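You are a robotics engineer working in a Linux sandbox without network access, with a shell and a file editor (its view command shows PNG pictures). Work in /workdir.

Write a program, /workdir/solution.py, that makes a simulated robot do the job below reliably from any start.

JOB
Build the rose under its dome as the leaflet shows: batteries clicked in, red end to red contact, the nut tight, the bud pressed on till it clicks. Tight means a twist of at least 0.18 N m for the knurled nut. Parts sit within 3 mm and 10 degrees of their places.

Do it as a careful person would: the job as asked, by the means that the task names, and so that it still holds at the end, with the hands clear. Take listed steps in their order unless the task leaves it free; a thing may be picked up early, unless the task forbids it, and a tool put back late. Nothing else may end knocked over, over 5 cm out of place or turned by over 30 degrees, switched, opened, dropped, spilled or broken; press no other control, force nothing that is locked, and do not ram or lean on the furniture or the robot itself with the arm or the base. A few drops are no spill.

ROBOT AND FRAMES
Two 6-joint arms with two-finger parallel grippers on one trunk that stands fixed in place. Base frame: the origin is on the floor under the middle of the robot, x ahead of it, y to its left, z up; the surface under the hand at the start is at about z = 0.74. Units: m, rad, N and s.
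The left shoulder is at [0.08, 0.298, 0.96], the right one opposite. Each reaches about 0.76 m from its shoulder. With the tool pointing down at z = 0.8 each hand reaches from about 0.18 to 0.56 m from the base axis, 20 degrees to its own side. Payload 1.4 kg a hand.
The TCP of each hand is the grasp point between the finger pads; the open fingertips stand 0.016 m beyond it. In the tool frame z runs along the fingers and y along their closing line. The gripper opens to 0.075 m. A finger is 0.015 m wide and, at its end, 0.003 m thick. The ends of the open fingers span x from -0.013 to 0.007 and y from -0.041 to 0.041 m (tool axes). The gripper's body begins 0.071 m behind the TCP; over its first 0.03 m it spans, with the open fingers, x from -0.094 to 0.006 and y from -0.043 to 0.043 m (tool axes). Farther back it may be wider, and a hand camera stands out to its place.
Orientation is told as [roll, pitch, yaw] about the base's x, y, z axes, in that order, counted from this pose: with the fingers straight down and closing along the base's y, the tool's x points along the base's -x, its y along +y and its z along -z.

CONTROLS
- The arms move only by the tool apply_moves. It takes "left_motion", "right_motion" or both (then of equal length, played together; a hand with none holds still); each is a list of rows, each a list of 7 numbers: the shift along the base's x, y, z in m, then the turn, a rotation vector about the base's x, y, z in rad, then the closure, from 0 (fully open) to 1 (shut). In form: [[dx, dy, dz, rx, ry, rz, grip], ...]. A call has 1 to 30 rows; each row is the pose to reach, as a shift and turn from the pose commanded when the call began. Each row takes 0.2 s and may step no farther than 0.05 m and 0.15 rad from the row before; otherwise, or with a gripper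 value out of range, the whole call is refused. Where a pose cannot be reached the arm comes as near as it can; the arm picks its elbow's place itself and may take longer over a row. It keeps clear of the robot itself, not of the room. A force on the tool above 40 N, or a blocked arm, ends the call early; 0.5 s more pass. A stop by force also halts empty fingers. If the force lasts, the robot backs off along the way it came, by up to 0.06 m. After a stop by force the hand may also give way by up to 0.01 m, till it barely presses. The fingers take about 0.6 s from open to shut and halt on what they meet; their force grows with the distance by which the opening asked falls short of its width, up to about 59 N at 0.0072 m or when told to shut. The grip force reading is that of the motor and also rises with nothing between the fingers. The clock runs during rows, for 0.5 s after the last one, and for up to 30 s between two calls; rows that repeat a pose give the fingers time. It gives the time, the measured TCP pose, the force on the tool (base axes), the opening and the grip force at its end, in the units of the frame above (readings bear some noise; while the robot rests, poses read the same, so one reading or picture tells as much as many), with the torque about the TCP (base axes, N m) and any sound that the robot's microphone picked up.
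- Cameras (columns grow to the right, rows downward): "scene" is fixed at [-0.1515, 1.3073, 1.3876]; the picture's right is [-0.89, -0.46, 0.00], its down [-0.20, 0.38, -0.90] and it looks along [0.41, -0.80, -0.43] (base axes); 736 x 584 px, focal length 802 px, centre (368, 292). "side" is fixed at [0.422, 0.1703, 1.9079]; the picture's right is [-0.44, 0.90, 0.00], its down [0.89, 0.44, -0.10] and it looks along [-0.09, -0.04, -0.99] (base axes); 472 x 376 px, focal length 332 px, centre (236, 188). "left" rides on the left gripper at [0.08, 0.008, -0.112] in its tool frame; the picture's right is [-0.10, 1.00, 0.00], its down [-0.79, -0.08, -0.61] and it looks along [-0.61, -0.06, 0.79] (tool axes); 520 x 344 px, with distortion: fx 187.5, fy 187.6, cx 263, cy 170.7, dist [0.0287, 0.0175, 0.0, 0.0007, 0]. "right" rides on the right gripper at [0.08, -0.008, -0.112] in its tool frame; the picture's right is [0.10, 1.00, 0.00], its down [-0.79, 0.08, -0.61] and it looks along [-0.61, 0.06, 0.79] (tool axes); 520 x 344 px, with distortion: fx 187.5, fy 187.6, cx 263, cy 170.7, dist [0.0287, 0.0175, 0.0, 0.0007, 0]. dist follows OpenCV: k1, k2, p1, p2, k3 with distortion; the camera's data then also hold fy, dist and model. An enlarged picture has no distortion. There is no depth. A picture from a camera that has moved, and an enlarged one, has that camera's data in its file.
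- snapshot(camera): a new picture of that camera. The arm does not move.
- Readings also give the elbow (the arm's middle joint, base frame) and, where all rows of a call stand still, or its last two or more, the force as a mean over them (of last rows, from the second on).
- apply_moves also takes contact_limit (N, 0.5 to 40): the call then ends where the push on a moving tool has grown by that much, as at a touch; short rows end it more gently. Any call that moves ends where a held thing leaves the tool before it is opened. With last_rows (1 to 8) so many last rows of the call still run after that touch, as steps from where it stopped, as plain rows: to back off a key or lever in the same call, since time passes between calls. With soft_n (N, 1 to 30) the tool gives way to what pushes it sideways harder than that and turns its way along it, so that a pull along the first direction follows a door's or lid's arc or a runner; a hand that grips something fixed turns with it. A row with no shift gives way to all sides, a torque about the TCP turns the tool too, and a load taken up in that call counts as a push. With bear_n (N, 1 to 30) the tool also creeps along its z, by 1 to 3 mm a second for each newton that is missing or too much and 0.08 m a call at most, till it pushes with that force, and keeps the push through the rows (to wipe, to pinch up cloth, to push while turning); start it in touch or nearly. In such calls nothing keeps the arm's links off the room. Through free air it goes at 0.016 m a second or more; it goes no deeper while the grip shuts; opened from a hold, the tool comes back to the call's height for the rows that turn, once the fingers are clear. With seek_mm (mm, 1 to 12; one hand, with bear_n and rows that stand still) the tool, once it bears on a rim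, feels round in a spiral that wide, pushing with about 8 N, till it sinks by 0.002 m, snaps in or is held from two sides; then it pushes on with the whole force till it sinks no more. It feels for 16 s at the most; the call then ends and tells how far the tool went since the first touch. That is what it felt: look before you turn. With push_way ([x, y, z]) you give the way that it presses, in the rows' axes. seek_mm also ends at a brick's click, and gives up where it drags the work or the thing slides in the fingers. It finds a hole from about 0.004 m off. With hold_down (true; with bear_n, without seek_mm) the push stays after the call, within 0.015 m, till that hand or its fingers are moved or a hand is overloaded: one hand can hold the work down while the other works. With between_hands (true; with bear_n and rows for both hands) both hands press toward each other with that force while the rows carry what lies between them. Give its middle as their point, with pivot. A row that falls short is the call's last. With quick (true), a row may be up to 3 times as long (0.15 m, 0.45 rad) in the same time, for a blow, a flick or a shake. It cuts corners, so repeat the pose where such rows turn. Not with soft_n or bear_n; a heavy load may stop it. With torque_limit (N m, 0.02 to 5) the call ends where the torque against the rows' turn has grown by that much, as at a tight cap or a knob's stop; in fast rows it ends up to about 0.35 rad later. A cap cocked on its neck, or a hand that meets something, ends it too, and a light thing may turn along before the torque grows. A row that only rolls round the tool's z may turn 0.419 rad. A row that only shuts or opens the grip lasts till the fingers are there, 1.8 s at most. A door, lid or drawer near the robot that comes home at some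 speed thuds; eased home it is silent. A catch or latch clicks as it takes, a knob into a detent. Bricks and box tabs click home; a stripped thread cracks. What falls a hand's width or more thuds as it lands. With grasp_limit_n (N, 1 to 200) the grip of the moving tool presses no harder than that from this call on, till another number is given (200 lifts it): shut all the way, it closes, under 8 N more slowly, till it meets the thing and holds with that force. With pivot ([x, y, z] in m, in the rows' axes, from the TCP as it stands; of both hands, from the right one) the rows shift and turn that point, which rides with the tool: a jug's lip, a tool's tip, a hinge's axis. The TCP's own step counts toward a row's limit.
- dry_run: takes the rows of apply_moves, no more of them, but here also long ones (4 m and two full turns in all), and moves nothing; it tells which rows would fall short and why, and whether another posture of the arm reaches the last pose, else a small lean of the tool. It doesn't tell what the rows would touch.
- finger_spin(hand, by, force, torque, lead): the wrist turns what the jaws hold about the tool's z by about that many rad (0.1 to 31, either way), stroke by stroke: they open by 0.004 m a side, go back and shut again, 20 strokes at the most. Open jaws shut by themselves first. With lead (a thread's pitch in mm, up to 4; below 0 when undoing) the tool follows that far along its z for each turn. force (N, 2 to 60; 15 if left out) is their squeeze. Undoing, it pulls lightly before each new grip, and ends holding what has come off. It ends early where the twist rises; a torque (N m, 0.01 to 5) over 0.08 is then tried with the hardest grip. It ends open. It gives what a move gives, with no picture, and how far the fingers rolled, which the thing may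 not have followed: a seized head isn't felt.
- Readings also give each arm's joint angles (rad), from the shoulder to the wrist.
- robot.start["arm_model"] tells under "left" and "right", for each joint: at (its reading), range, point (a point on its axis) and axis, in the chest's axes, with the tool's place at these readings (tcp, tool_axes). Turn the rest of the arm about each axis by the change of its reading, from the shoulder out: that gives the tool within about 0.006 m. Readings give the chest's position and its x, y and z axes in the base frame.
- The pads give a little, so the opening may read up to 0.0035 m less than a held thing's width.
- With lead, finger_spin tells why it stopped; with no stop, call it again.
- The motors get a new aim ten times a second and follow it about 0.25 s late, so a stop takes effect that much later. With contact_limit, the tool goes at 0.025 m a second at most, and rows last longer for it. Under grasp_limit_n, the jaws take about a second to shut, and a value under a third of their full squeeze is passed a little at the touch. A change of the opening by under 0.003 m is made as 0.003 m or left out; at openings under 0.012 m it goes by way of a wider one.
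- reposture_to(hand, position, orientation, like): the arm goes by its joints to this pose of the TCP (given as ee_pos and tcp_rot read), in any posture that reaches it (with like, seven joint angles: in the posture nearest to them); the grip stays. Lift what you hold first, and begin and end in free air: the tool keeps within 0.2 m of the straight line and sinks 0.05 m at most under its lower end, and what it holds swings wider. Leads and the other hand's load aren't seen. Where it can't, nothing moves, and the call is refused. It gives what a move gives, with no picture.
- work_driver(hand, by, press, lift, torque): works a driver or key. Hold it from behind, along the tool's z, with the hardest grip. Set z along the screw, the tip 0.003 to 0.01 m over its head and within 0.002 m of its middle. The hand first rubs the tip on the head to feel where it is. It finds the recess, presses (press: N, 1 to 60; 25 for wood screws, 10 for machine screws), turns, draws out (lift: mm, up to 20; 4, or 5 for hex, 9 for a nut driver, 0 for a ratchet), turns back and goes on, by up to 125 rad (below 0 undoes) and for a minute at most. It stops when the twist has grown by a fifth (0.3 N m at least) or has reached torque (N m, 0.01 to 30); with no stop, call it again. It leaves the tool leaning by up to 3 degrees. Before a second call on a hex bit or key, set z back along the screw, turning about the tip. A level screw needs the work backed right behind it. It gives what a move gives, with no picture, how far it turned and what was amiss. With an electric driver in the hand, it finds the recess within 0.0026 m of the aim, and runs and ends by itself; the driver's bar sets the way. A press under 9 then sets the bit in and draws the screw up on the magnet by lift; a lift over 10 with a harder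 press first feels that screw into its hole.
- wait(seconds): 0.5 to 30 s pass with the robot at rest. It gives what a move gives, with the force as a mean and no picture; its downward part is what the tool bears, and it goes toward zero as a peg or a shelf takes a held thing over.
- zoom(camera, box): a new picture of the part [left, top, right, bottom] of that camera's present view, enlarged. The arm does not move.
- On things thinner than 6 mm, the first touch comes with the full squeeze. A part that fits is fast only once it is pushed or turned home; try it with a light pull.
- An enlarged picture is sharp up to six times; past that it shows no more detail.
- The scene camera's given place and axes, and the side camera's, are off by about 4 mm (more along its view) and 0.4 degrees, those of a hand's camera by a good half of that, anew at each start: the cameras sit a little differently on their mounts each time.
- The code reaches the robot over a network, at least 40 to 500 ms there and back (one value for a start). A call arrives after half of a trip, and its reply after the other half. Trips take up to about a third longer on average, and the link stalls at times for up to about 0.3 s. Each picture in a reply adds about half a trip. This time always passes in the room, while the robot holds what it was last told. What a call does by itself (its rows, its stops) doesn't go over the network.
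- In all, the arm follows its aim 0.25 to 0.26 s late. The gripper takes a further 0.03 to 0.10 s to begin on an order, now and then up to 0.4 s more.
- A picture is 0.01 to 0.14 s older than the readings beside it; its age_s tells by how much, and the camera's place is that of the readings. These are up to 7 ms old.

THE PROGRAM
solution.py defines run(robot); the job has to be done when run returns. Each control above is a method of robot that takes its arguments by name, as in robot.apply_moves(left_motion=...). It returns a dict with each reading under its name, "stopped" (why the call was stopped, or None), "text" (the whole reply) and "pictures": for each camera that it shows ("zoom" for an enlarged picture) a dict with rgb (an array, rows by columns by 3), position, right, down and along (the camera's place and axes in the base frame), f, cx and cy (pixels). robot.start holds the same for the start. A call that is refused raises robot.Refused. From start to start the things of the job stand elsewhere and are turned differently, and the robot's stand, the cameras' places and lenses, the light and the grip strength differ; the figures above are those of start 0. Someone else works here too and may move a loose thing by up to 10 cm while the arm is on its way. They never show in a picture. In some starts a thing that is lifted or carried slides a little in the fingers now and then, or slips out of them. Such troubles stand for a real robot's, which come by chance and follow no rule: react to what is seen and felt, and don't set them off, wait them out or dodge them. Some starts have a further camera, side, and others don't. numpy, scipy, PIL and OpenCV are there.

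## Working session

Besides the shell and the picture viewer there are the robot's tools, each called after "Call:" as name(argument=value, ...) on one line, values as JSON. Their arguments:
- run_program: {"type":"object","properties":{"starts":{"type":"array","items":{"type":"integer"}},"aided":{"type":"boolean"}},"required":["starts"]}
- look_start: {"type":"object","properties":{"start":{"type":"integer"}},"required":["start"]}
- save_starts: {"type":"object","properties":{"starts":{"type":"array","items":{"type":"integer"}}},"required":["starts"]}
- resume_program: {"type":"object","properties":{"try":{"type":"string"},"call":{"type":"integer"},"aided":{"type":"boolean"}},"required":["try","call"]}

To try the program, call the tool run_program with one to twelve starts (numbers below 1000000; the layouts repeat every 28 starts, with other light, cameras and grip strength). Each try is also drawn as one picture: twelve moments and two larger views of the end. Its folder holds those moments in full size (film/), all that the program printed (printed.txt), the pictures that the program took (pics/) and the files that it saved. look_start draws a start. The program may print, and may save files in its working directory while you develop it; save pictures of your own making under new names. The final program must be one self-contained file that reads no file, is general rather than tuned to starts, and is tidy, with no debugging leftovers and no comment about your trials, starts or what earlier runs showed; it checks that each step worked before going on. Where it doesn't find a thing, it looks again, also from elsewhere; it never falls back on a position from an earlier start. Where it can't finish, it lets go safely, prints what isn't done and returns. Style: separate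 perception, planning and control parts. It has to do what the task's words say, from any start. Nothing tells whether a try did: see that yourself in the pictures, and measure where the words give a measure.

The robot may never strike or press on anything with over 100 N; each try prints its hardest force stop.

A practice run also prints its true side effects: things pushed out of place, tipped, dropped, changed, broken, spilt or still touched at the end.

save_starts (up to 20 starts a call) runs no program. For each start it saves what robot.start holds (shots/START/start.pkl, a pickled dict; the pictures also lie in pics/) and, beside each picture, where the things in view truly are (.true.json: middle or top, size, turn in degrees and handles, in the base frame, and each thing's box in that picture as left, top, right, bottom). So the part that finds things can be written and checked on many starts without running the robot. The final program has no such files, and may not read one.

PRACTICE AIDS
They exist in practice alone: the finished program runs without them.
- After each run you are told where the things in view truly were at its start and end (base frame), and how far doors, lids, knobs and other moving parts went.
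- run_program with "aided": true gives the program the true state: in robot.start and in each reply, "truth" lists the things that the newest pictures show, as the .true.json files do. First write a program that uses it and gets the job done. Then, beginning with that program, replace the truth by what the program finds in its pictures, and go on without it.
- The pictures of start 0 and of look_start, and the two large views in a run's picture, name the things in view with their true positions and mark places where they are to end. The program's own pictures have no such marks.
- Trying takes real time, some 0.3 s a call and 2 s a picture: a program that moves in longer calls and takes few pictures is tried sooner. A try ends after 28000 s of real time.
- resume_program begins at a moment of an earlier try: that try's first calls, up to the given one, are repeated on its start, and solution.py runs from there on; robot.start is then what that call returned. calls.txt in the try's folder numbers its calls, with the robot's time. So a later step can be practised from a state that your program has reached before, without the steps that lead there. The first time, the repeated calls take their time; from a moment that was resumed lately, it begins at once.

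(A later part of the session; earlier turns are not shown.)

```bash
cd /workdir && cat src/planner.py src/grasps.py
```

```text
import heapq
from functools import lru_cache
import numpy as np
from scipy.spatial.transform import Rotation
from geometry import *
from kinematics import *
from shapes import *
from collision import *
from grasps import *
from bench import *

# ----------------------------------------------------------------------------
# Choosing hands and grasps: straight to the seat, by way of the other hand, or by way of the table.
# ----------------------------------------------------------------------------
PARKED = np.array([-0.4, -0.55, 1.6, 1.3, np.pi / 2, 0])
LIFT = 0.035
HANDOVER_COST, STAGING_COST = 2.5, 4.0
OTHER = {"left": "right", "right": "left"}
MEETINGS = np.array([pose(place, matrix) for place in [(0.36, 0, 0.88), (0.42, 0.1, 0.88), (0.42, -0.1, 0.88), (0.4, 0, 0.97)]
                     for matrix in Rotation.random(1200, 0).as_matrix()])


def strain(model, tools, slack=0.06):
    """How awkward each tool pose is for the arm; endless if it leaves the joints less than this slack."""
    joints = model.solve(tools)
    room = np.minimum(joints - JOINT_LOW, JOINT_HIGH - joints)
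    room[..., 2] = np.minimum(room[..., 2], joints[..., 2] - FOREARM_BEND - 0.2)
    cost = 5 * (np.clip(0.4 - room, 0, None) ** 2).sum(-1) + 0.7 * (1 + tools[..., 2, 2])
    return np.where(model.slack(joints) > slack, cost, np.inf)


def cheapest(entries):
    """The best result among (lower bound, function) entries; each function gives something with a cost, or None."""
    best = None
    for bound, settle in sorted(entries, key=lambda entry: entry[0]):
        if bound >= (best.cost - 0.03 if best else np.inf):
            break
        result = settle()
        if result and (best is None or result.cost < best.cost):
            best = result
    return best


def lowest(bounds, settle, most):
    """As cheapest, for an array of bounds and a function of their index."""
    order = np.argsort(bounds, axis=None)[:most]
    return cheapest((bounds.flat[flat], lambda flat=flat: settle(*np.unravel_index(flat, bounds.shape))) for flat in order)


class Move:
    """A hand's pose at a part, with the opening on the way in or out, and the height at which it lets go."""

    def __init__(self, hand, grasp, part, opening, cost, release=0.0):
        self.hand, self.grasp, self.part, self.opening, self.cost, self.release = hand, grasp, part, opening, cost, release

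    @property
    def tool(self):
        return self.part @ self.grasp.pose

    def dearer(self, extra):
        return Move(self.hand, self.grasp, self.part, self.opening, self.cost + extra, self.release)


class Choices:
    """The costs of these grasps on a part at any of these poses; bounds are by reach alone."""

    def __init__(self, model, obstacles, parts, grasps, slack):
        self.model, self.obstacles, self.parts, self.grasps, self.slack = model, obstacles, parts, grasps, slack
        self.known = {}

    def reach(self, *ways):
        return np.max([strain(self.model, tools, self.slack) for tools in ways], 0)

    def tightness(self, tools, width):
        """The cost of the least clearance at these poses."""
        balls = arm_balls(self.model, self.model.solve(np.array(tools)), width)
        room = table_room(balls).min() + 0.5 * MM
        for posture in balls:
            if not room > 1.2 * MM:
                return np.inf
            room = min(room, self.obstacles.room(posture, 4 * MM))
        return 0.2 * (4 - room / MM) if room > 1.2 * MM else np.inf

    def best(self, index):
        if index not in self.known:
            self.known[index] = cheapest(
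                (bounds.min(), lambda rank=rank, bounds=bounds: lowest(bounds, lambda turn: self.settle(index, turn, rank), 6))
                for rank, bounds in enumerate(self.bounds[index].reshape(len(self.parts), -1).T))
        return self.known[index]

    @property
    def least(self):
        return self.bounds.reshape(len(self.grasps), -1).min(1)


def tips_over_table(tools, widths):
    """Whether the fingers and the palm stay over the table, for tool poses by grasp."""
    corners = np.vstack([finger_rings(0)[[0, 2, -1]].reshape(-1, 3) * MM, [(0.093, 0.013, -0.1), (0.007, 0.02, -0.062)]])
    heights = (tools[..., 2, [0, 2]] @ corners[:, [0, 2]].T - abs(tools[..., 2, 1:2]) * (corners[:, 1] + widths[:, None, None] / 2))
    return heights.min(-1) + tools[..., 2, 3] > TABLE_HEIGHT + 0.9 * MM


class Picks(Choices):
    def __init__(self, model, obstacles, parts, grasps, slack):
        super().__init__(model, obstacles, parts, grasps, slack)
        tools = parts @ np.array([grasp.pose for grasp in grasps])[:, None]
        self.bounds = self.reach(tools, backed(tools, STANDOFF), shifted(tools, LIFT * UP / 2))
        self.bounds += np.array([grasp.cost + 1.5 * grasp.passes for grasp in grasps])[:, None]
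        self.bounds[~tips_over_table(tools, np.array([grasp.openings[-1] for grasp in grasps]))] = np.inf

    def settle(self, index, turn, _):
        grasp, moves = self.grasps[index], []
        tool = self.parts[turn] @ grasp.pose
        shut = self.tightness([tool, shifted(tool, LIFT * UP / 2)], grasp.width + 2 * MM)
        for rank, opening in enumerate(grasp.openings if shut < np.inf else ()):
            if grasp.fits(opening):
                cost = max(shut, self.tightness([backed(tool, back) for back in (0, 0.015, STANDOFF)], opening)) + 0.25 * rank
                moves.append(Move(self.model.hand, grasp, self.parts[turn], opening, self.bounds[index, turn] + cost))
                if cost <= shut + 0.25 * (rank + 1):
                    break
        return min((move for move in moves if move.cost < np.inf), key=lambda move: move.cost, default=None)


class Places(Choices):
    """The part comes straight down from the entry height and is let go at one of the release heights."""

    def __init__(self, model, obstacles, parts, grasps, slack, entry, releases):
        super().__init__(model, obstacles, parts, grasps, slack)
        self.entry, self.releases = entry, releases
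        tools = parts @ np.array([grasp.settled for grasp in grasps])[:, None]
        top = self.reach(shifted(tools, entry * UP)) / 2
        lowered = [shifted(tools, release * UP) for release in releases]
        self.bounds = np.stack([np.maximum(top, self.reach(low, backed(low, 0.03))) + 0.3 * rank
                                for rank, low in enumerate(lowered)], -1)
        self.bounds[~tips_over_table(tools, np.array([grasp.width for grasp in grasps])) & (releases[-1] < 5 * MM)] = np.inf

    def settle(self, index, turn, rank):
        grasp, release = self.grasps[index], self.releases[rank]
        tool = shifted(self.parts[turn] @ grasp.settled, release * UP)
        for opening in (grasp.width + 7 * MM, grasp.width + 3 * MM):
            cost = self.tightness([backed(tool, back) for back in (0, 0.012, 0.03)], opening)
            if cost < np.inf:
                break
        if cost < np.inf:
            cost = max(cost, self.tightness([shifted(tool, share * (self.entry - release) * UP) for share in (0.1, 0.4, 1)],
                                            grasp.width))
        cost += self.bounds[index, turn, rank]
        return Move(self.model.hand, grasp, self.parts[turn], opening, cost, release) if cost < np.inf else None


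@lru_cache(64)
def hand_surface(width):
    return Obstacles([hand_balls(width)[:, :3]])


class Planner:
    """Plans for one part and one step, on the bench as it is now."""

    def __init__(self, models, bench, thing, step):
        self.models, self.bench, self.thing, self.kind, self.step = models, bench, thing, thing.kind, step
        self.shapes = [other.shape for other in bench.things if other is not thing]
        self.obstacles = {hand: Obstacles.of(self.shapes, arm_balls(models[OTHER[hand]], PARKED, 0.04, fine=False)[:, :3])
                          for hand in HANDS}
        self.grasps = grasps_of(self.kind)
        self.seats = bench.of(BASE)[0].pose @ step.seat @ self.kind.turns
        self.places = {hand: self.seating(hand, self.grasps, 0.1) for hand in HANDS}
        self.handovers = {}

    def seating(self, hand, grasps, slack):
        places = Places(self.models[hand], self.obstacles[hand], self.seats, grasps, slack, self.step.entry, self.step.releases)
        places.bounds[[not grasp.places for grasp in grasps]] = np.inf
        return places

    def seat(self, hand, held):
        """How this hand puts the part that it holds in its seat, or None."""
        return self.seating(hand, [held], 0.03).best(0)

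    def meeting(self, giver, held, taken):
        """The part's pose at which the two hands can both hold it."""
        taker = OTHER[giver]
        giving, taking = MEETINGS @ held.settled, MEETINGS @ taken.pose
        bounds = strain(self.models[giver], giving) + strain(self.models[taker], taking)
        bounds += (strain(self.models[giver], backed(giving, 0.03)) + strain(self.models[taker], backed(taking, STANDOFF))) / 9

        def settle(index):
            balls = [arm_balls(self.models[hand], self.models[hand].solve(tool), 0.02, fine=False)
                     for hand, tool in ((giver, giving[index]), (taker, backed(taking[index], STANDOFF)))]
            room = min(self.obstacles[giver].room(balls[0]), self.obstacles[taker].room(balls[1]), *map(table_room, balls),
                       Obstacles([balls[0][:, :3]]).room(balls[1]))
            return Move(taker, taken, MEETINGS[index], taken.openings[0], bounds[index] / 2) if room > 0.02 else None

        return lowest(bounds, settle, 25)

    def handover(self, giver, held):
        """How the other hand takes the part over so that it can seat it, or None."""
        places = self.places[OTHER[giver]]

        def settle(index):
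            taken = self.grasps[index]
            between_hands = inverse(held.settled) @ taken.pose
            coming = moved(np.array([backed(between_hands, back) for back in (0, 0.02)]), hand_balls(round(taken.openings[0], 3)))
            room = hand_surface(round(held.width + 4 * MM, 3)).room(coming, 0.02).min()
            place = room > 8 * MM and taken.fits(taken.openings[0]) and places.best(index)
            meeting = place and self.meeting(giver, held, taken)
            return meeting and meeting.dearer(place.cost + taken.cost + 30 * (0.02 - room))

        key = (giver, held.settled.tobytes())
        if key not in self.handovers:
            bounds = places.least + [grasp.cost if grasp.passes or held.passes else np.inf for grasp in self.grasps]
            self.handovers[key] = lowest(bounds + 0.4, settle, 40)
        return self.handovers[key]

    def onward(self, hand):
        """For each grasp, a lower bound of what it costs to seat the part straight away, and by the other hand."""
        passing = self.places[OTHER[hand]].least[[grasp.passes for grasp in self.grasps]].min(initial=np.inf)
        return self.places[hand].least, np.array([np.inf if grasp.passes else HANDOVER_COST + 1 + passing
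                                                  for grasp in self.grasps])

    def pick(self, part, staging=True):
        """The best way to pick the part up from this pose, with all that follows counted in, or None."""
        entries = []
        for hand in HANDS:
            picks = Picks(self.models[hand], self.obstacles[hand], part @ self.kind.turns, self.grasps, 0.05)
            direct, passed = self.onward(hand)
            ways = [(direct, lambda index, hand=hand: self.places[hand].best(index), 0),
                    (passed, lambda index, hand=hand: self.handover(hand, self.grasps[index]), HANDOVER_COST)]
            if staging:
                ways.append((self.put_down_bounds(hand) + STAGING_COST + 2 * HANDOVER_COST * (self.kind is PETAL),
                             None, STAGING_COST))
            for bounds, sequel, extra in ways:
                def settle(index, picks=picks, sequel=sequel, extra=extra, bounds=bounds):
                    move = picks.best(index)
                    if move and not sequel:
                        return move.dearer(bounds[index])
                    after = move and sequel(index)
                    return after and move.dearer(after.cost + extra)

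                totals = picks.least + bounds
                entries += [(totals[index], lambda index=index, settle=settle: settle(index))
                            for index in np.argsort(totals)[:120] if totals[index] < np.inf]
        return cheapest(entries)

    def rest_poses(self, spots):
        return np.array([pose(spot) @ at(yaw=yaw) @ rest @ pose(-self.kind.mesh.middle * (1, 1, 0))
                         for spot in spots for rest in self.kind.rests
                         for yaw in (range(0, 360, 20) if abs(rest[2, 2]) < 0.99 else range(0, 90, 30))])

    def put_down_bounds(self, hand):
        """For each grasp, how well the hand could set the part down at rest before itself."""
        parts = self.rest_poses([(0.42, 0.05 * self.models[hand].chain.side, TABLE_HEIGHT)])
        parts = (parts[:, None] @ self.kind.turns[::max(1, len(self.kind.turns) // 12)]).reshape(-1, 4, 4)
        least = Places(self.models[hand], None, parts, self.grasps, 0.05, LIFT, np.array([2 * MM])).least
        return np.minimum(least, 3)

    def free_spots(self, count=10):
        """Bare places on the table, as wide apart and as roomy as may be."""
        spots = np.stack(np.meshgrid(np.arange(0.24, 0.6, 0.015), np.arange(-0.35, 0.35, 0.015), [TABLE_HEIGHT]), -1).reshape(-1, 3)
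        ground = np.vstack([surface(*shape)[::3] for shape in self.shapes]) * (1, 1, 0)
        room = cKDTree(ground).query(spots * (1, 1, 0))[0]
        room = np.minimum(room, [cv2.pointPolygonTest(self.bench.corners, spot[:2], True) - 0.01 for spot in spots])
        worth = np.minimum(room - self.kind.mesh.radius, 0.04)
        worth = np.where(worth > 5 * MM, worth + 0.06 - 0.1 * np.linalg.norm(spots[:, :2] - (0.4, 0), axis=1), 0)
        chosen = []
        while len(chosen) < count and worth.max() > 0:
            chosen.append(spots[worth.argmax()])
            worth[np.linalg.norm(spots - chosen[-1], axis=1) < 0.06] = 0
        return chosen

    def stage(self, hand, held):
        """How this hand sets the part down so that it can be seated from there, or None."""
        parts, turns = self.rest_poses(self.free_spots()), self.kind.turns
        laid = (parts[:, None] @ turns).reshape(-1, 4, 4)
        downs = Places(self.models[hand], self.obstacles[hand], laid, [held], 0.03, LIFT, np.array([2 * MM]))
        down_bounds = downs.bounds.reshape(len(parts), len(turns))
        onward = np.full(len(parts), np.inf)
        for taker in HANDS:
            costs = np.minimum(*self.onward(taker)) + [grasp.cost for grasp in self.grasps]
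            chosen = [index for index in np.argsort(costs)[:4000 // len(turns) ** 2 + 12] if costs[index] < np.inf]
            if chosen:
                picks = Picks(self.models[taker], None, laid, [self.grasps[index] for index in chosen], 0.15)
                costs = costs[chosen] - [self.grasps[index].cost for index in chosen]
                onward = np.minimum(onward, (picks.bounds + costs[:, None]).min(0).reshape(len(parts), -1).min(1))

        def settle(index):
            down = lowest(down_bounds[index], lambda turn: downs.settle(0, index * len(turns) + turn, 0), 5)
            after = down and self.pick(parts[index], staging=False)
            return after and down.dearer(after.cost)

        return lowest(down_bounds.min(1) + onward + 0.5, settle, 12)
from functools import lru_cache
import itertools
import numpy as np
from geometry import *
from shapes import *
from robotshape import *
from collision import *

# ----------------------------------------------------------------------------
# Ways to hold each kind of part.
# ----------------------------------------------------------------------------
STANDOFF = 0.045


def backed(tools, distance):
    """Tool poses drawn back along their fingers."""
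    return tools @ pose(-distance * UP)


class Grasp:
    """A tool pose in the part's frame; settled is where it is once the part has swivelled into line with the pads."""

    def __init__(self, kind, transform, width, cost=0.0, settled=None, gaps=(7, 4.5, 2.8), places=True, passes=False):
        self.kind, self.pose, self.width, self.cost = kind, transform, width, cost
        self.settled = transform if settled is None else settled
        self.places, self.passes = places, passes
        self.openings = [min(width + 2 * gap * MM, FULL_OPENING) for gap in gaps]

    @lru_cache(4096)
    def fits(self, opening):
        """Whether the fingers get round the part at this opening, and shut on it where they should."""
        part = own_surface(self.kind)
        coming = moved(np.array([backed(self.pose, back) for back in (0, 0.01, 0.025)]), hand_balls(round(opening, 3)))
        shut = moved(self.settled, hand_balls(round(self.width + 3 * MM, 3)))
        return part.room(coming, 2 * MM).min() > 1.5 * MM and part.room(shut, 2 * MM) > 0.6 * MM


@lru_cache
def own_surface(kind):
    return Obstacles([surface(kind.mesh, np.eye(4))])


def pinch(centre, closing, approach, depth):
    """The tool pose with the fingertips this many millimetres beyond a point."""
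    return pose(np.asarray(centre) * MM, frame(approach, closing)) @ at(0.45 * depth - 0.9, 0, depth - FINGERTIP / MM)


def across_axis(kind, width, places, tilts, yaws=(0,), **options):
    """Pinches across the part's axis; places are (height, depth) in order of merit, tilt 0 comes from the top."""
    return [Grasp(kind, at(yaw=yaw) @ at(z=height, pitch=tilt) @ pinch((0, 0, 0), Y_AXIS, -UP, depth), width * MM,
                  0.15 * rank, **options)
            for (rank, (height, depth)), tilt, yaw in itertools.product(enumerate(places), tilts, yaws)]


def tab_pinches():
    """A petal is light and swivels into line when its tab is pinched askew."""
    grasps = []
    for straight in across_axis(PETAL, 4, [(-6, 4), (-6, 2.2)], range(-180, 180, 15), (0, 180)):
        for twist, roll in itertools.product(range(-30, 31, 15), (-18, 0, 18)):
            askew = at(z=13) @ at(yaw=twist, roll=roll) @ at(z=-13)
            grasps.append(Grasp(PETAL, straight.pose @ askew, 4 * MM, straight.cost + (twist / 35) ** 2 + (roll / 25) ** 2,
                                straight.pose, (8, 5.5, 3.5), places=False))
    return grasps


def edge_pinches():
    """Across a petal's whole width."""
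    edge = petal_wall(0.7, 1.0)
    straight = [Grasp(PETAL, at(edge[0], 0, edge[2]) @ at(yaw=yaw, pitch=tilt) @ pinch((0, 0, 0), Y_AXIS, -UP, depth),
                      44 * MM, 1.2 + 0.2 * (depth < 4), places=False)
                for yaw in (0, 180) for tilt in range(-180, 180, 15) for depth in (5, 2.5)]
    return straight


def wall_pinches():
    grasps = []
    for across, slant, side in itertools.product((0, -0.3, 0.3, -0.6, 0.6), range(-80, 81, 20), (1, -1)):
        centre, higher, beside = petal_wall(np.array([0.75, 0.76, 0.75]), np.array([0, 0, 0.01]) + across)
        normal = unit(np.cross(beside - centre, higher - centre))
        approach = rotation(normal * slant * DEG) @ (np.cross(normal, np.cross(normal, UP)))
        grasps.append(Grasp(PETAL, pinch(centre, side * normal, approach, 4), 3.5 * MM,
                            0.3 * abs(across) + 0.3 * (slant / 80) ** 2, gaps=(6, 4), passes=True))
    return grasps


def blade_pinches():
    slope = at(35, 0, 20, pitch=-10)
    return [Grasp(LEAF, slope @ at(yaw=yaw) @ pinch((0, 0, 0), side * UP, -X_AXIS, 5), 4 * MM, 1.0, passes=True)
            for yaw in range(-100, 101, 20) for side in (1, -1)]


@lru_cache
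def grasps_of(kind):
    every, upper = range(-180, 180, 15), range(-120, 121, 12)
    sideways = [tilt * side for tilt in range(30, 151, 12) for side in (1, -1)]
    return {
        BATTERY: lambda: across_axis(kind, 14, [(0, 4.5), (0, 3.2), (0, 2)], sideways),
        COVER: lambda: across_axis(kind, 32, [(10.5, 5), (12, 5), (14, 5)], range(-60, 61, 10)),
        NUT: lambda: across_axis(kind, 31, [(6.5, 5), (8, 5), (9.5, 5), (10, 4)], every),
        STEM: lambda: across_axis(kind, 6, [(70, 9), (90, 8), (70, 3)], upper),
        LEAF: lambda: blade_pinches() + across_axis(kind, 14, [(7, 4.5), (10, 4.5), (12.5, 4)], every,
                                                    [yaw + side for yaw in range(-45, 46, 15) for side in (0, 180)]),
        CALYX: lambda: across_axis(kind, 39, [(14, 6), (17, 5)], every, range(0, 90, 15)),
        PETAL: lambda: tab_pinches() + edge_pinches() + wall_pinches(),
        LARGE_RING: lambda: across_axis(kind, 53, [(29, 6), (32, 4)], upper, gaps=(7, 4.5)),
        SMALL_RING: lambda: across_axis(kind, 36, [(25, 6), (28, 4)], upper, gaps=(7, 4.5)),
        BUD: lambda: across_axis(kind, 17, [(21, 5), (23, 3.5), (25, 3)], upper),
        DOME: lambda: across_axis(kind, 23.6, [(175, 9)], range(-90, 91, 10), gaps=(10, 7)),
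    }[kind]()
```

```bash
cd /workdir && cat src/sight.py src/bench.py src/survey.py src/cameras.py
```

```text
import copy
import numpy as np
from geometry import *
from kinematics import *
from shapes import *
from robotshape import *
from fitting import *
from spotting import *
from bench import *
from control import *
from cameras import *

# ----------------------------------------------------------------------------
# Close looks: parts, what they go into and the hands, all fitted to the same pictures.
# ----------------------------------------------------------------------------
WIDE = (5 * MM, 2.5 * MM, 1.3 * MM, 0.8 * MM)
NARROW = (2 * MM, 1.2 * MM, 0.8 * MM)
STANDING = spread([2 * MM, 2 * MM, 0.3 * MM], [3e-3, 3e-3, 2 * DEG])
SEATED = spread([0.25 * MM, 0.25 * MM, 1 * MM], [0.8 * DEG, 0.8 * DEG, 2.5 * DEG])


def loose(kind, shift=4 * MM, angle=8 * DEG):
    return free_link(kind, np.eye(4), shift, angle).covariance


def built_doubts(thing):
    """The doubts about a built-in part and all that carries it."""
    return {thing: STANDING} if thing.holder is None else {**built_doubts(thing.holder), thing: SEATED}


def marks_on(thing, below=np.inf):
    """A few points spread over a thing, up to this height over its lowest."""
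    points = apply(thing.pose, thing.kind.mesh.scatter(4 * MM)[0])
    points = points[points[:, 2] < points[:, 2].min() + below]
    return points[::len(points) // 30 + 1]


def box(centre, radius):
    return centre + radius * np.vstack([np.eye(3), -np.eye(3)])


class Look:
    """The outcome of a fit; nothing changes until it is adopted."""

    def __init__(self, fit, links, tools):
        self.fit, self.links, self.tools = fit, links, tools

    def agreement(self, thing):
        share, count = self.fit.agreement(self.links[thing])
        return share * min(1, count / 25)

    def adopt(self):
        for thing, link in self.links.items():
            thing.local = link.pose
        return self

    def correction(self, arm):
        """What turns a pose among the things into the pose that this arm has to be sent to."""
        stance = next(stance for stance in self.tools if stance.model is arm.model)
        return stance.tool @ inverse(self.tools[stance].pose)


class Sight:
    def __init__(self, rig, cameras, bench):
        self.rig, self.cameras, self.bench = rig, cameras, bench

    def worth(self, lens, marks, main, stances):
        """How much a camera adds to the main one's view of these marks."""
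        middle = marks.mean(0)
        way = lens.pose[:3, 3] - middle
        clear = lens.inside(lens.project(marks), 8) & (way @ lens.pose[:3, 2] < 0)
        if not clear.any():
            return 0.0
        others = [thing.shape for thing in self.bench.things if np.linalg.norm(thing.middle - middle) > 0.03]
        clear &= ~meets(lens, marks, others + robot_shapes(stances), 5 * MM)[0]
        crossing = np.linalg.norm(np.cross(unit(way), unit(self.cameras.lens(main).pose[:3, 3] - middle)))
        return min(1, lens.focal * SHARPEST_ZOOM * MM / np.linalg.norm(way) / 2.5) * clear.mean() * crossing

    def witnesses(self, main, marks):
        """The other cameras with their worth, the best first."""
        worths = {camera: self.worth(self.cameras.lens(camera), marks, main, self.rig.stances())
                  for camera in self.cameras.lenses if camera != main}
        return sorted(worths.items(), key=lambda entry: -entry[1])

    def worth_from(self, hand, joints, marks, main):
        """The worth that this hand's camera would have at another posture."""
        model = self.rig.arms[hand].model
        stances = {**self.rig.stances(), hand: Stance(model, joints - model.values[model.ZERO], np.zeros(6), 0.02)}
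        lens = copy.copy(self.cameras.lens(hand))
        lens.links = [Link(model.forward(joints) @ model.camera_in_tool)]
        return self.worth(lens, marks, main, stances)

    def pictures(self, main, marks, points, more=1):
        """Enlarged pictures that hold these points, from the main camera and those that add most on the marks."""
        cameras = [main] + [camera for camera, worth in self.witnesses(main, marks)[:more] if worth > 0.12]
        views = [self.cameras.enlarge(camera, points) for camera in cameras]
        return [view for view in views if view]

    def examine(self, views, doubts, reaches=WIDE, guesses=None):
        """Fits these things, each within its doubt of where it is on its holder, or of a guess at that."""
        tools = self.cameras.calibration.place(views)
        links = {thing: Link((guesses or {}).get(thing, thing.local), doubt) for thing, doubt in doubts.items()}

        def chain(holder, view):
            if holder is None:
                return []
            if not isinstance(holder, Thing):
                return [tools[view.stances[holder.hand]]]
            return chain(holder.holder, view) + [links.get(holder) or Link(holder.local)]

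        middle = np.mean([thing.middle for thing in doubts], 0)
        sightings = [(view, thing.kind.mesh, chain(thing, view)) for view in views for thing in doubts]
        sightings += [(view, fingers_shape(stance.width), [tools[stance]]) for view in views for stance in view.stances.values()
                      if np.linalg.norm(stance.tool[:3, 3] - middle) < 0.25]
        scenery = {view: self.bench.scenery(middle, *doubts) + robot_shapes(view.stances, False) for view in views}
        return Look(Fit(sightings, scenery.get).solve(reaches), links, tools)

    def best_of(self, views, doubts, thing, guesses):
        """The best fit from several guesses at one thing's pose on its holder; a sure one ends the search."""
        looks = []
        for guess in guesses:
            looks.append(self.examine(views, doubts, WIDE, {thing: guess}))
            if looks[-1].agreement(thing) > SURE:
                break
        return max(looks, key=lambda look: look.agreement(thing) + 0.04 * (look is looks[0]))
import itertools
import cv2
import numpy as np
from geometry import *
from shapes import *
from fitting import *
from spotting import *

# ----------------------------------------------------------------------------
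# What lies where on the bench.
# ----------------------------------------------------------------------------
BENCH_LOW, BENCH_HIGH = (0.14, -0.76), (0.88, 0.92)
ROUND, SLIGHT, ANY = [0], np.arange(-45, 46, 3) * DEG, np.arange(0, 180, 5) * DEG
# kind, its colours, the height at which they are looked for, the yaws to try
FLAT_THINGS = [(BASE, [BROWN, DARK, BRASS], 22, ROUND), (COVER, [GREEN], 4, ROUND), (TRAY, [RED], 12, ANY),
               (NEAR_BOARD, [WOOD], 12, SLIGHT), (FAR_BOARD, [WOOD], 12, SLIGHT), (CRADLE, [WOOD], 12, ANY)]
SMALL_PARTS = {RED: [BATTERY, PETAL, LARGE_RING, SMALL_RING], GREEN: [LEAF, CALYX], PINK: [BUD], BRASS: [NUT]}
PART_HEIGHTS = [4, 12, 22, 34]
SURE = 0.66


class Thing:
    """Something on the bench, in a hand or on another thing; agreement is how well pictures bore its outline out."""

    def __init__(self, kind, transform, agreement=1.0):
        self.kind, self.holder, self.local, self.agreement = kind, None, transform, agreement

    @property
    def pose(self):
        return self.local if self.holder is None else self.holder.pose @ self.local

    @pose.setter
    def pose(self, transform):
        self.local = transform if self.holder is None else inverse(self.holder.pose) @ transform

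    def put_on(self, holder, transform):
        self.holder = holder
        self.pose = transform

    @property
    def shape(self):
        return self.kind.mesh, self.pose

    @property
    def points(self):
        return apply(self.pose, self.kind.mesh.points)

    @property
    def middle(self):
        return apply(self.pose, self.kind.mesh.middle)


def upright_link(transform):
    return Link(transform, spread([10 * MM, 10 * MM, 0.2 * MM], [1e-3, 1e-3, 10 * DEG]))


class Bench:
    """The table top and the things found on it."""

    def __init__(self):
        self.things, self.corners = [], None

    def of(self, kind):
        return [thing for thing in self.things if thing.kind is kind]

    def lacks(self, kind):
        return len(self.of(kind)) < kind.count

    def scenery(self, spot, *without):
        """The shapes that may hide, or show behind, something at this spot."""
        return [thing.shape for thing in self.things if thing not in without
                and np.linalg.norm(thing.middle - spot) < thing.kind.mesh.radius + 0.15]

    def free_cells(self, chart, kinds):
        """The cells over the table that nothing of these kinds covers."""
        free = chart.under(self.corners)
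        for thing in self.things:
            if thing.kind in kinds:
                free &= ~chart.under(thing.points, 16 * MM if thing.kind is TRAY else 4 * MM)
        return free

    def find_table(self, chart):
        bare = cv2.morphologyEx(np.uint8(chart.shares([TABLE], [0]) > 0.5), cv2.MORPH_OPEN, np.ones((3, 3), np.uint8))
        _, labels, sizes, _ = cv2.connectedComponentsWithStats(bare)
        cells = chart.grid[labels == 1 + sizes[1:, cv2.CC_STAT_AREA].argmax()]
        self.corners = cv2.convexHull(np.float32(cells[:, :2]))[:, 0]

    def find_leaflet(self, features, views):
        """The leaning plane that holds most of the picture features, and the white stretch of it."""
        features = features[(features[:, 2] > TABLE_HEIGHT + 0.03) & (abs(features[:, 1]) < 0.65)]
        planes = np.array([at(yaw=yaw, pitch=30) for yaw in range(-60, 61)])
        depths = planes[:, :3, 0] @ (features - TABLE_HEIGHT * UP).T
        counts = (abs(depths[:, :, None] - depths[:, None]) < 4 * MM).sum(2)
        if counts.max(initial=0) >= 10:
            index, point = np.unravel_index(counts.argmax(), counts.shape)
            heading = at(yaw=index - 60)
            edge = pose(TABLE_HEIGHT * UP) @ heading @ pose([depths[index, point] / np.cos(30 * DEG), 0, 0])
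            along = np.arange(-1, 1, 5 * MM)
            sheet_points = np.stack(np.meshgrid([0], along, np.arange(0.01, 0.29, 0.01)), -1)[:, 0]
            white = votes(views, apply(edge @ at(pitch=30), sheet_points))[..., WHITE].mean(1)
            middle = along[np.convolve(white, np.ones(86), "same").argmax()]
            self.things.append(Thing(LEAFLET, edge @ pose([0, middle, 0])))

    def find_flat_things(self, chart):
        """Gives the pose of the table that these things stand on, against where it should be."""
        found = []
        for kind, colours, height, yaws in FLAT_THINGS:
            if self.lacks(kind):
                shares = chart.shares(colours, [height]) * self.free_cells(chart, [thing.kind for thing in self.things])
                transform, score = chart.footprint(kind, shares, yaws)
                if score > 0.3:
                    found.append(Thing(kind, transform))
                    self.things.append(found[-1])
        boards = self.of(NEAR_BOARD) + self.of(FAR_BOARD)
        for board, transform in zip(boards, sorted((board.pose for board in boards), key=lambda pose: pose[0, 3])):
            board.pose = transform
        centre = pose([0.45, 0, TABLE_HEIGHT])
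        table = Link(centre, spread([1e-5, 1e-5, 5 * MM], [0.01, 0.01, 1e-5]))
        chains = {thing: [table, upright_link(inverse(centre) @ thing.pose)] for thing in found}
        Fit([(view, thing.kind.mesh, links) for thing, links in chains.items()
             for view in best_views(chart.views, thing.middle, thing.kind.mesh.radius / 2, 7)],
            lambda view: view.robot).solve([9 * MM, 5 * MM, 2.5 * MM, 1.5 * MM])
        for thing, links in chains.items():
            thing.pose = centre @ links[1].pose
        return table.pose @ inverse(centre)

    def find_tall_things(self, chart):
        """The dome is told by its knob, and the stem by its top."""
        for kind, heights, foot in ((DOME, [174], 0), (STEM, [60, 90], 3)):
            if self.lacks(kind):
                shares = np.mean([chart.shares([kind.colour], [height]) for height in heights], 0)
                spot, share = chart.peak(cv2.GaussianBlur(shares, (0, 0), 0.7) * self.free_cells(chart, [LEAFLET, BASE, COVER]))
                top = spot + heights[-1] * MM * UP
                views = best_views(chart.views, top, 0.03, 7)
                links = [upright_link(pose(spot + foot * MM * UP))]
                fit = Fit([(view, kind.mesh, links) for view in views], lambda view: self.scenery(spot) + view.robot)
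                if share > 0.2 and fit.solve([5 * MM, 2.5 * MM, 1.5 * MM]).agreement(links[0])[0] > 0.2:
                    self.things.append(Thing(kind, links[0].pose))

    def identify(self, spot, kinds, views):
        """The thing of one of these kinds that suits this spot best, or None."""
        scenery = self.scenery(spot)
        views = best_views(views, spot + 15 * MM * UP, 0.04, 6, scenery)
        guesses = {kind: likely_poses(kind, spot, views, scenery) for kind in kinds if len(views) >= 2}
        tried = []
        for count in (3, 10):
            for kind, poses in guesses.items():
                for guess in itertools.islice(poses, count):
                    transform, agreement = fit_part(kind, guess, views, scenery)
                    agreement -= 40 * max(0, hovering(kind, transform, scenery) - 2.5 * MM)
                    agreement -= 0.04 * min(kind.unrest(transform), 2.5)
                    tried.append(Thing(kind, grounded(kind, transform), agreement))
            tried.sort(key=lambda thing: -thing.agreement)
            if not tried or tried[0].agreement > SURE:
                break
            guesses = {thing.kind: guesses[thing.kind] for thing in tried[:5]}
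        print(spot[:2], [(t.kind.name, round(float(t.agreement), 2)) for t in tried[:5]])
        return tried[0] if tried and tried[0].agreement > 0.42 else None

    def find_small_parts(self, chart):
        for colour, kinds in SMALL_PARTS.items():
            shares = cv2.GaussianBlur(chart.shares([colour], PART_HEIGHTS), (0, 0), 1)
            untried = np.ones(shares.shape, bool)
            while any(map(self.lacks, kinds)):
                rest = shares * self.free_cells(chart, [LEAFLET, BASE, COVER, TRAY, STEM, *kinds])
                spot, share = chart.peak(rest * untried * (cv2.blur(rest, (3, 3)) > 0.75 * rest))
                if share < 0.3:
                    break
                untried &= ~chart.under(spot[None], 16 * MM)
                thing = self.identify(spot, list(filter(self.lacks, kinds)), chart.views)
                self.things += [thing] if thing else []
            for doubtful in [thing for thing in self.things if thing.kind in kinds and thing.agreement < SURE]:
                self.things.remove(doubtful)
                spot = np.r_[doubtful.middle[:2], TABLE_HEIGHT]
                self.things.append(self.identify(spot, list(filter(self.lacks, kinds)), chart.views) or doubtful)
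import numpy as np
from geometry import *
from kinematics import *
from shapes import *
from bench import *
from planner import *

# ----------------------------------------------------------------------------
# The first round of pictures, from high above the bench.
# ----------------------------------------------------------------------------
SURVEY_POSTURES = np.array([
    [-0.18, -0.01, 1.93, 1.37, 0.99, 0.40], [-0.39, 0.69, 0.65, 1.40, 1.09, 1.48], [0.93, -0.93, 2.29, 1.19, 2.24, 1.56],
    [0.66, -0.30, 2.07, 0.85, 1.58, 0.56], [-0.46, -0.10, 1.88, 1.20, 1.01, -1.23], [-1.34, -0.21, 2.05, 0.71, 0.76, -1.86],
    [-1.09, 0.17, 1.64, 1.04, 0.91, -1.77], [-0.40, 0.80, 0.66, 1.37, 1.18, -1.84], [0.07, 0.44, 1.45, 0.91, 2.19, -1.94],
    [0.50, 0.10, 0.95, 1.39, 1.32, -1.02], [0.09, 0.44, 1.25, 1.29, 0.99, -1.61], [0.13, 0.15, 1.79, 0.50, 1.07, -0.57]])
BENCH = np.stack(np.meshgrid(np.arange(0.18, 0.81, 0.03), np.arange(-0.66, 0.76, 0.03), [TABLE_HEIGHT + 0.01]), -1).reshape(-1, 3)


def survey(rig, cameras):
    """Gives the pictures for the calibration, all pictures of the bench, and those of each hand's own fingers."""
    whole, enlarged, fingers = [], [], {}
    for arm in rig.arms.values():
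        arm.closure = 0.8
    for index, posture in enumerate(SURVEY_POSTURES):
        rig.follow({hand: [posture] for hand in HANDS})
        for hand in HANDS:
            rig.regain(hand)
            whole.append(cameras.take(hand))
            width, height = whole[-1].size
            enlarged += [cameras.take(hand, [left, 0, left + width / 2, height / 2]) for left in (0, width / 2)]
            if index == 0:
                fingers[hand] = [whole[-1], cameras.enlarge(hand, apply(rig.arms[hand].pose, [[0, 0, 0.03], [0, 0, -0.065]]))]
    rig.follow({hand: [PARKED] for hand in HANDS})
    for camera in cameras.fixed:
        whole += [cameras.take(camera)] + cameras.tiles(camera, BENCH, 2.6)
    return whole, whole + enlarged, fingers


def calibrate(cameras, whole, views, fingers):
    """Finds the arms' errors and the cameras' places; gives how many features each hand's pictures shared."""
    calibration = cameras.calibration
    cameras.balance([view for view in views if view.camera not in HANDS or view not in whole])
    for view in whole + sum(fingers.values(), []):
        view.palette = cameras.palettes[view.camera]
    for hand in HANDS:
        calibration.seat_camera(hand, fingers[hand])
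    calibration.place(whole)
    for view in whole:
        calibration.add(view)
    return calibration.solve()


def first_look(rig, cameras):
    """Calibrates the robot and finds what is on the bench."""
    whole, views, fingers = survey(rig, cameras)
    calibration, bench = cameras.calibration, Bench()
    calibrate(cameras, whole, views, fingers)
    calibration.pin(views)
    chart = Chart(views, BENCH_LOW, BENCH_HIGH)
    bench.find_table(chart)
    calibration.level(bench.find_flat_things(chart))
    calibration.pin(views)
    chart = Chart(views, BENCH_LOW, BENCH_HIGH)
    bench.find_leaflet(calibration.points, views)
    bench.find_tall_things(chart)
    bench.find_small_parts(chart)
    for thing in bench.of(BASE) + bench.of(CALYX):
        thing.pose = spun_to_marks(thing.kind, thing.pose, best_views(views, thing.middle, thing.kind.mesh.radius, 8))
    calibration.views = calibration.features = calibration.links = []
    return bench
import numpy as np
from geometry import *
from kinematics import *
from views import *
from shapes import *

# ----------------------------------------------------------------------------
# Taking pictures.
# ----------------------------------------------------------------------------
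SHARPEST_ZOOM = 6


class Cameras:
    """Takes whole and enlarged pictures."""

    def __init__(self, rig, calibration):
        self.rig, self.calibration = rig, calibration
        self.lenses = {name: View(name, picture, rig.stances()) for name, picture in rig.robot.start["pictures"].items()}
        self.fixed = [name for name in self.lenses if name not in HANDS]
        self.palettes = {}

    def balance(self, views):
        """Learns each camera's colour cast from these pictures of the bench."""
        for camera in self.lenses:
            self.palettes[camera] = Palette(table_tint([view.rgb for view in views if view.camera == camera]))
        for view in views:
            view.palette = self.palettes[view.camera]

    def take(self, camera, box=None):
        if box is None:
            picture = self.rig.call("snapshot", camera=camera)["pictures"][camera]
        else:
            picture = self.rig.call("zoom", camera=camera, box=[float(edge) for edge in box])["pictures"]["zoom"]
        view = View(camera, picture, self.rig.stances())
        view.palette = self.palettes.get(camera)
        self.calibration.place([view])
        return view

    def lens(self, camera):
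        """The camera's whole view as it stands now; only its geometry is up to date."""
        view = self.lenses[camera]
        view.stances = self.rig.stances()
        self.calibration.pin([view])
        return view

    def enlarge(self, camera, points):
        """A picture that just holds these points, or None if they are out of view."""
        lens = self.lens(camera)
        pixels = lens.project(points)
        if not lens.inside(pixels.mean(0), 4):
            return None
        low, high = np.clip([pixels.min(0), pixels.max(0)], 0, lens.size)
        span = lens.size * np.clip(((high - low) / lens.size).max() * 1.1, 1 / SHARPEST_ZOOM, 1)
        corner = np.clip((low + high - span) / 2, 0, lens.size - span)
        return self.take(camera, [*corner, *(corner + span)])

    def tiles(self, camera, points, zoom):
        """Enlarged pictures that between them show these points."""
        lens = self.lens(camera)
        pixels = lens.project(points)
        pixels = pixels[lens.inside(pixels)]
        span, views = lens.size / zoom, []
        corners = np.stack(np.meshgrid(*np.linspace(0, lens.size - span, 16).T), -1).reshape(-1, 2)
        shown = ((pixels[:, None] >= corners) & (pixels[:, None] <= corners + span)).all(-1)
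        while shown.sum(0).max(initial=0) > 0.03 * len(pixels):
            best = shown.sum(0).argmax()
            views.append(self.take(camera, [*corners[best], *(corners[best] + span)]))
            shown = shown[~shown[:, best]]
        return views
```

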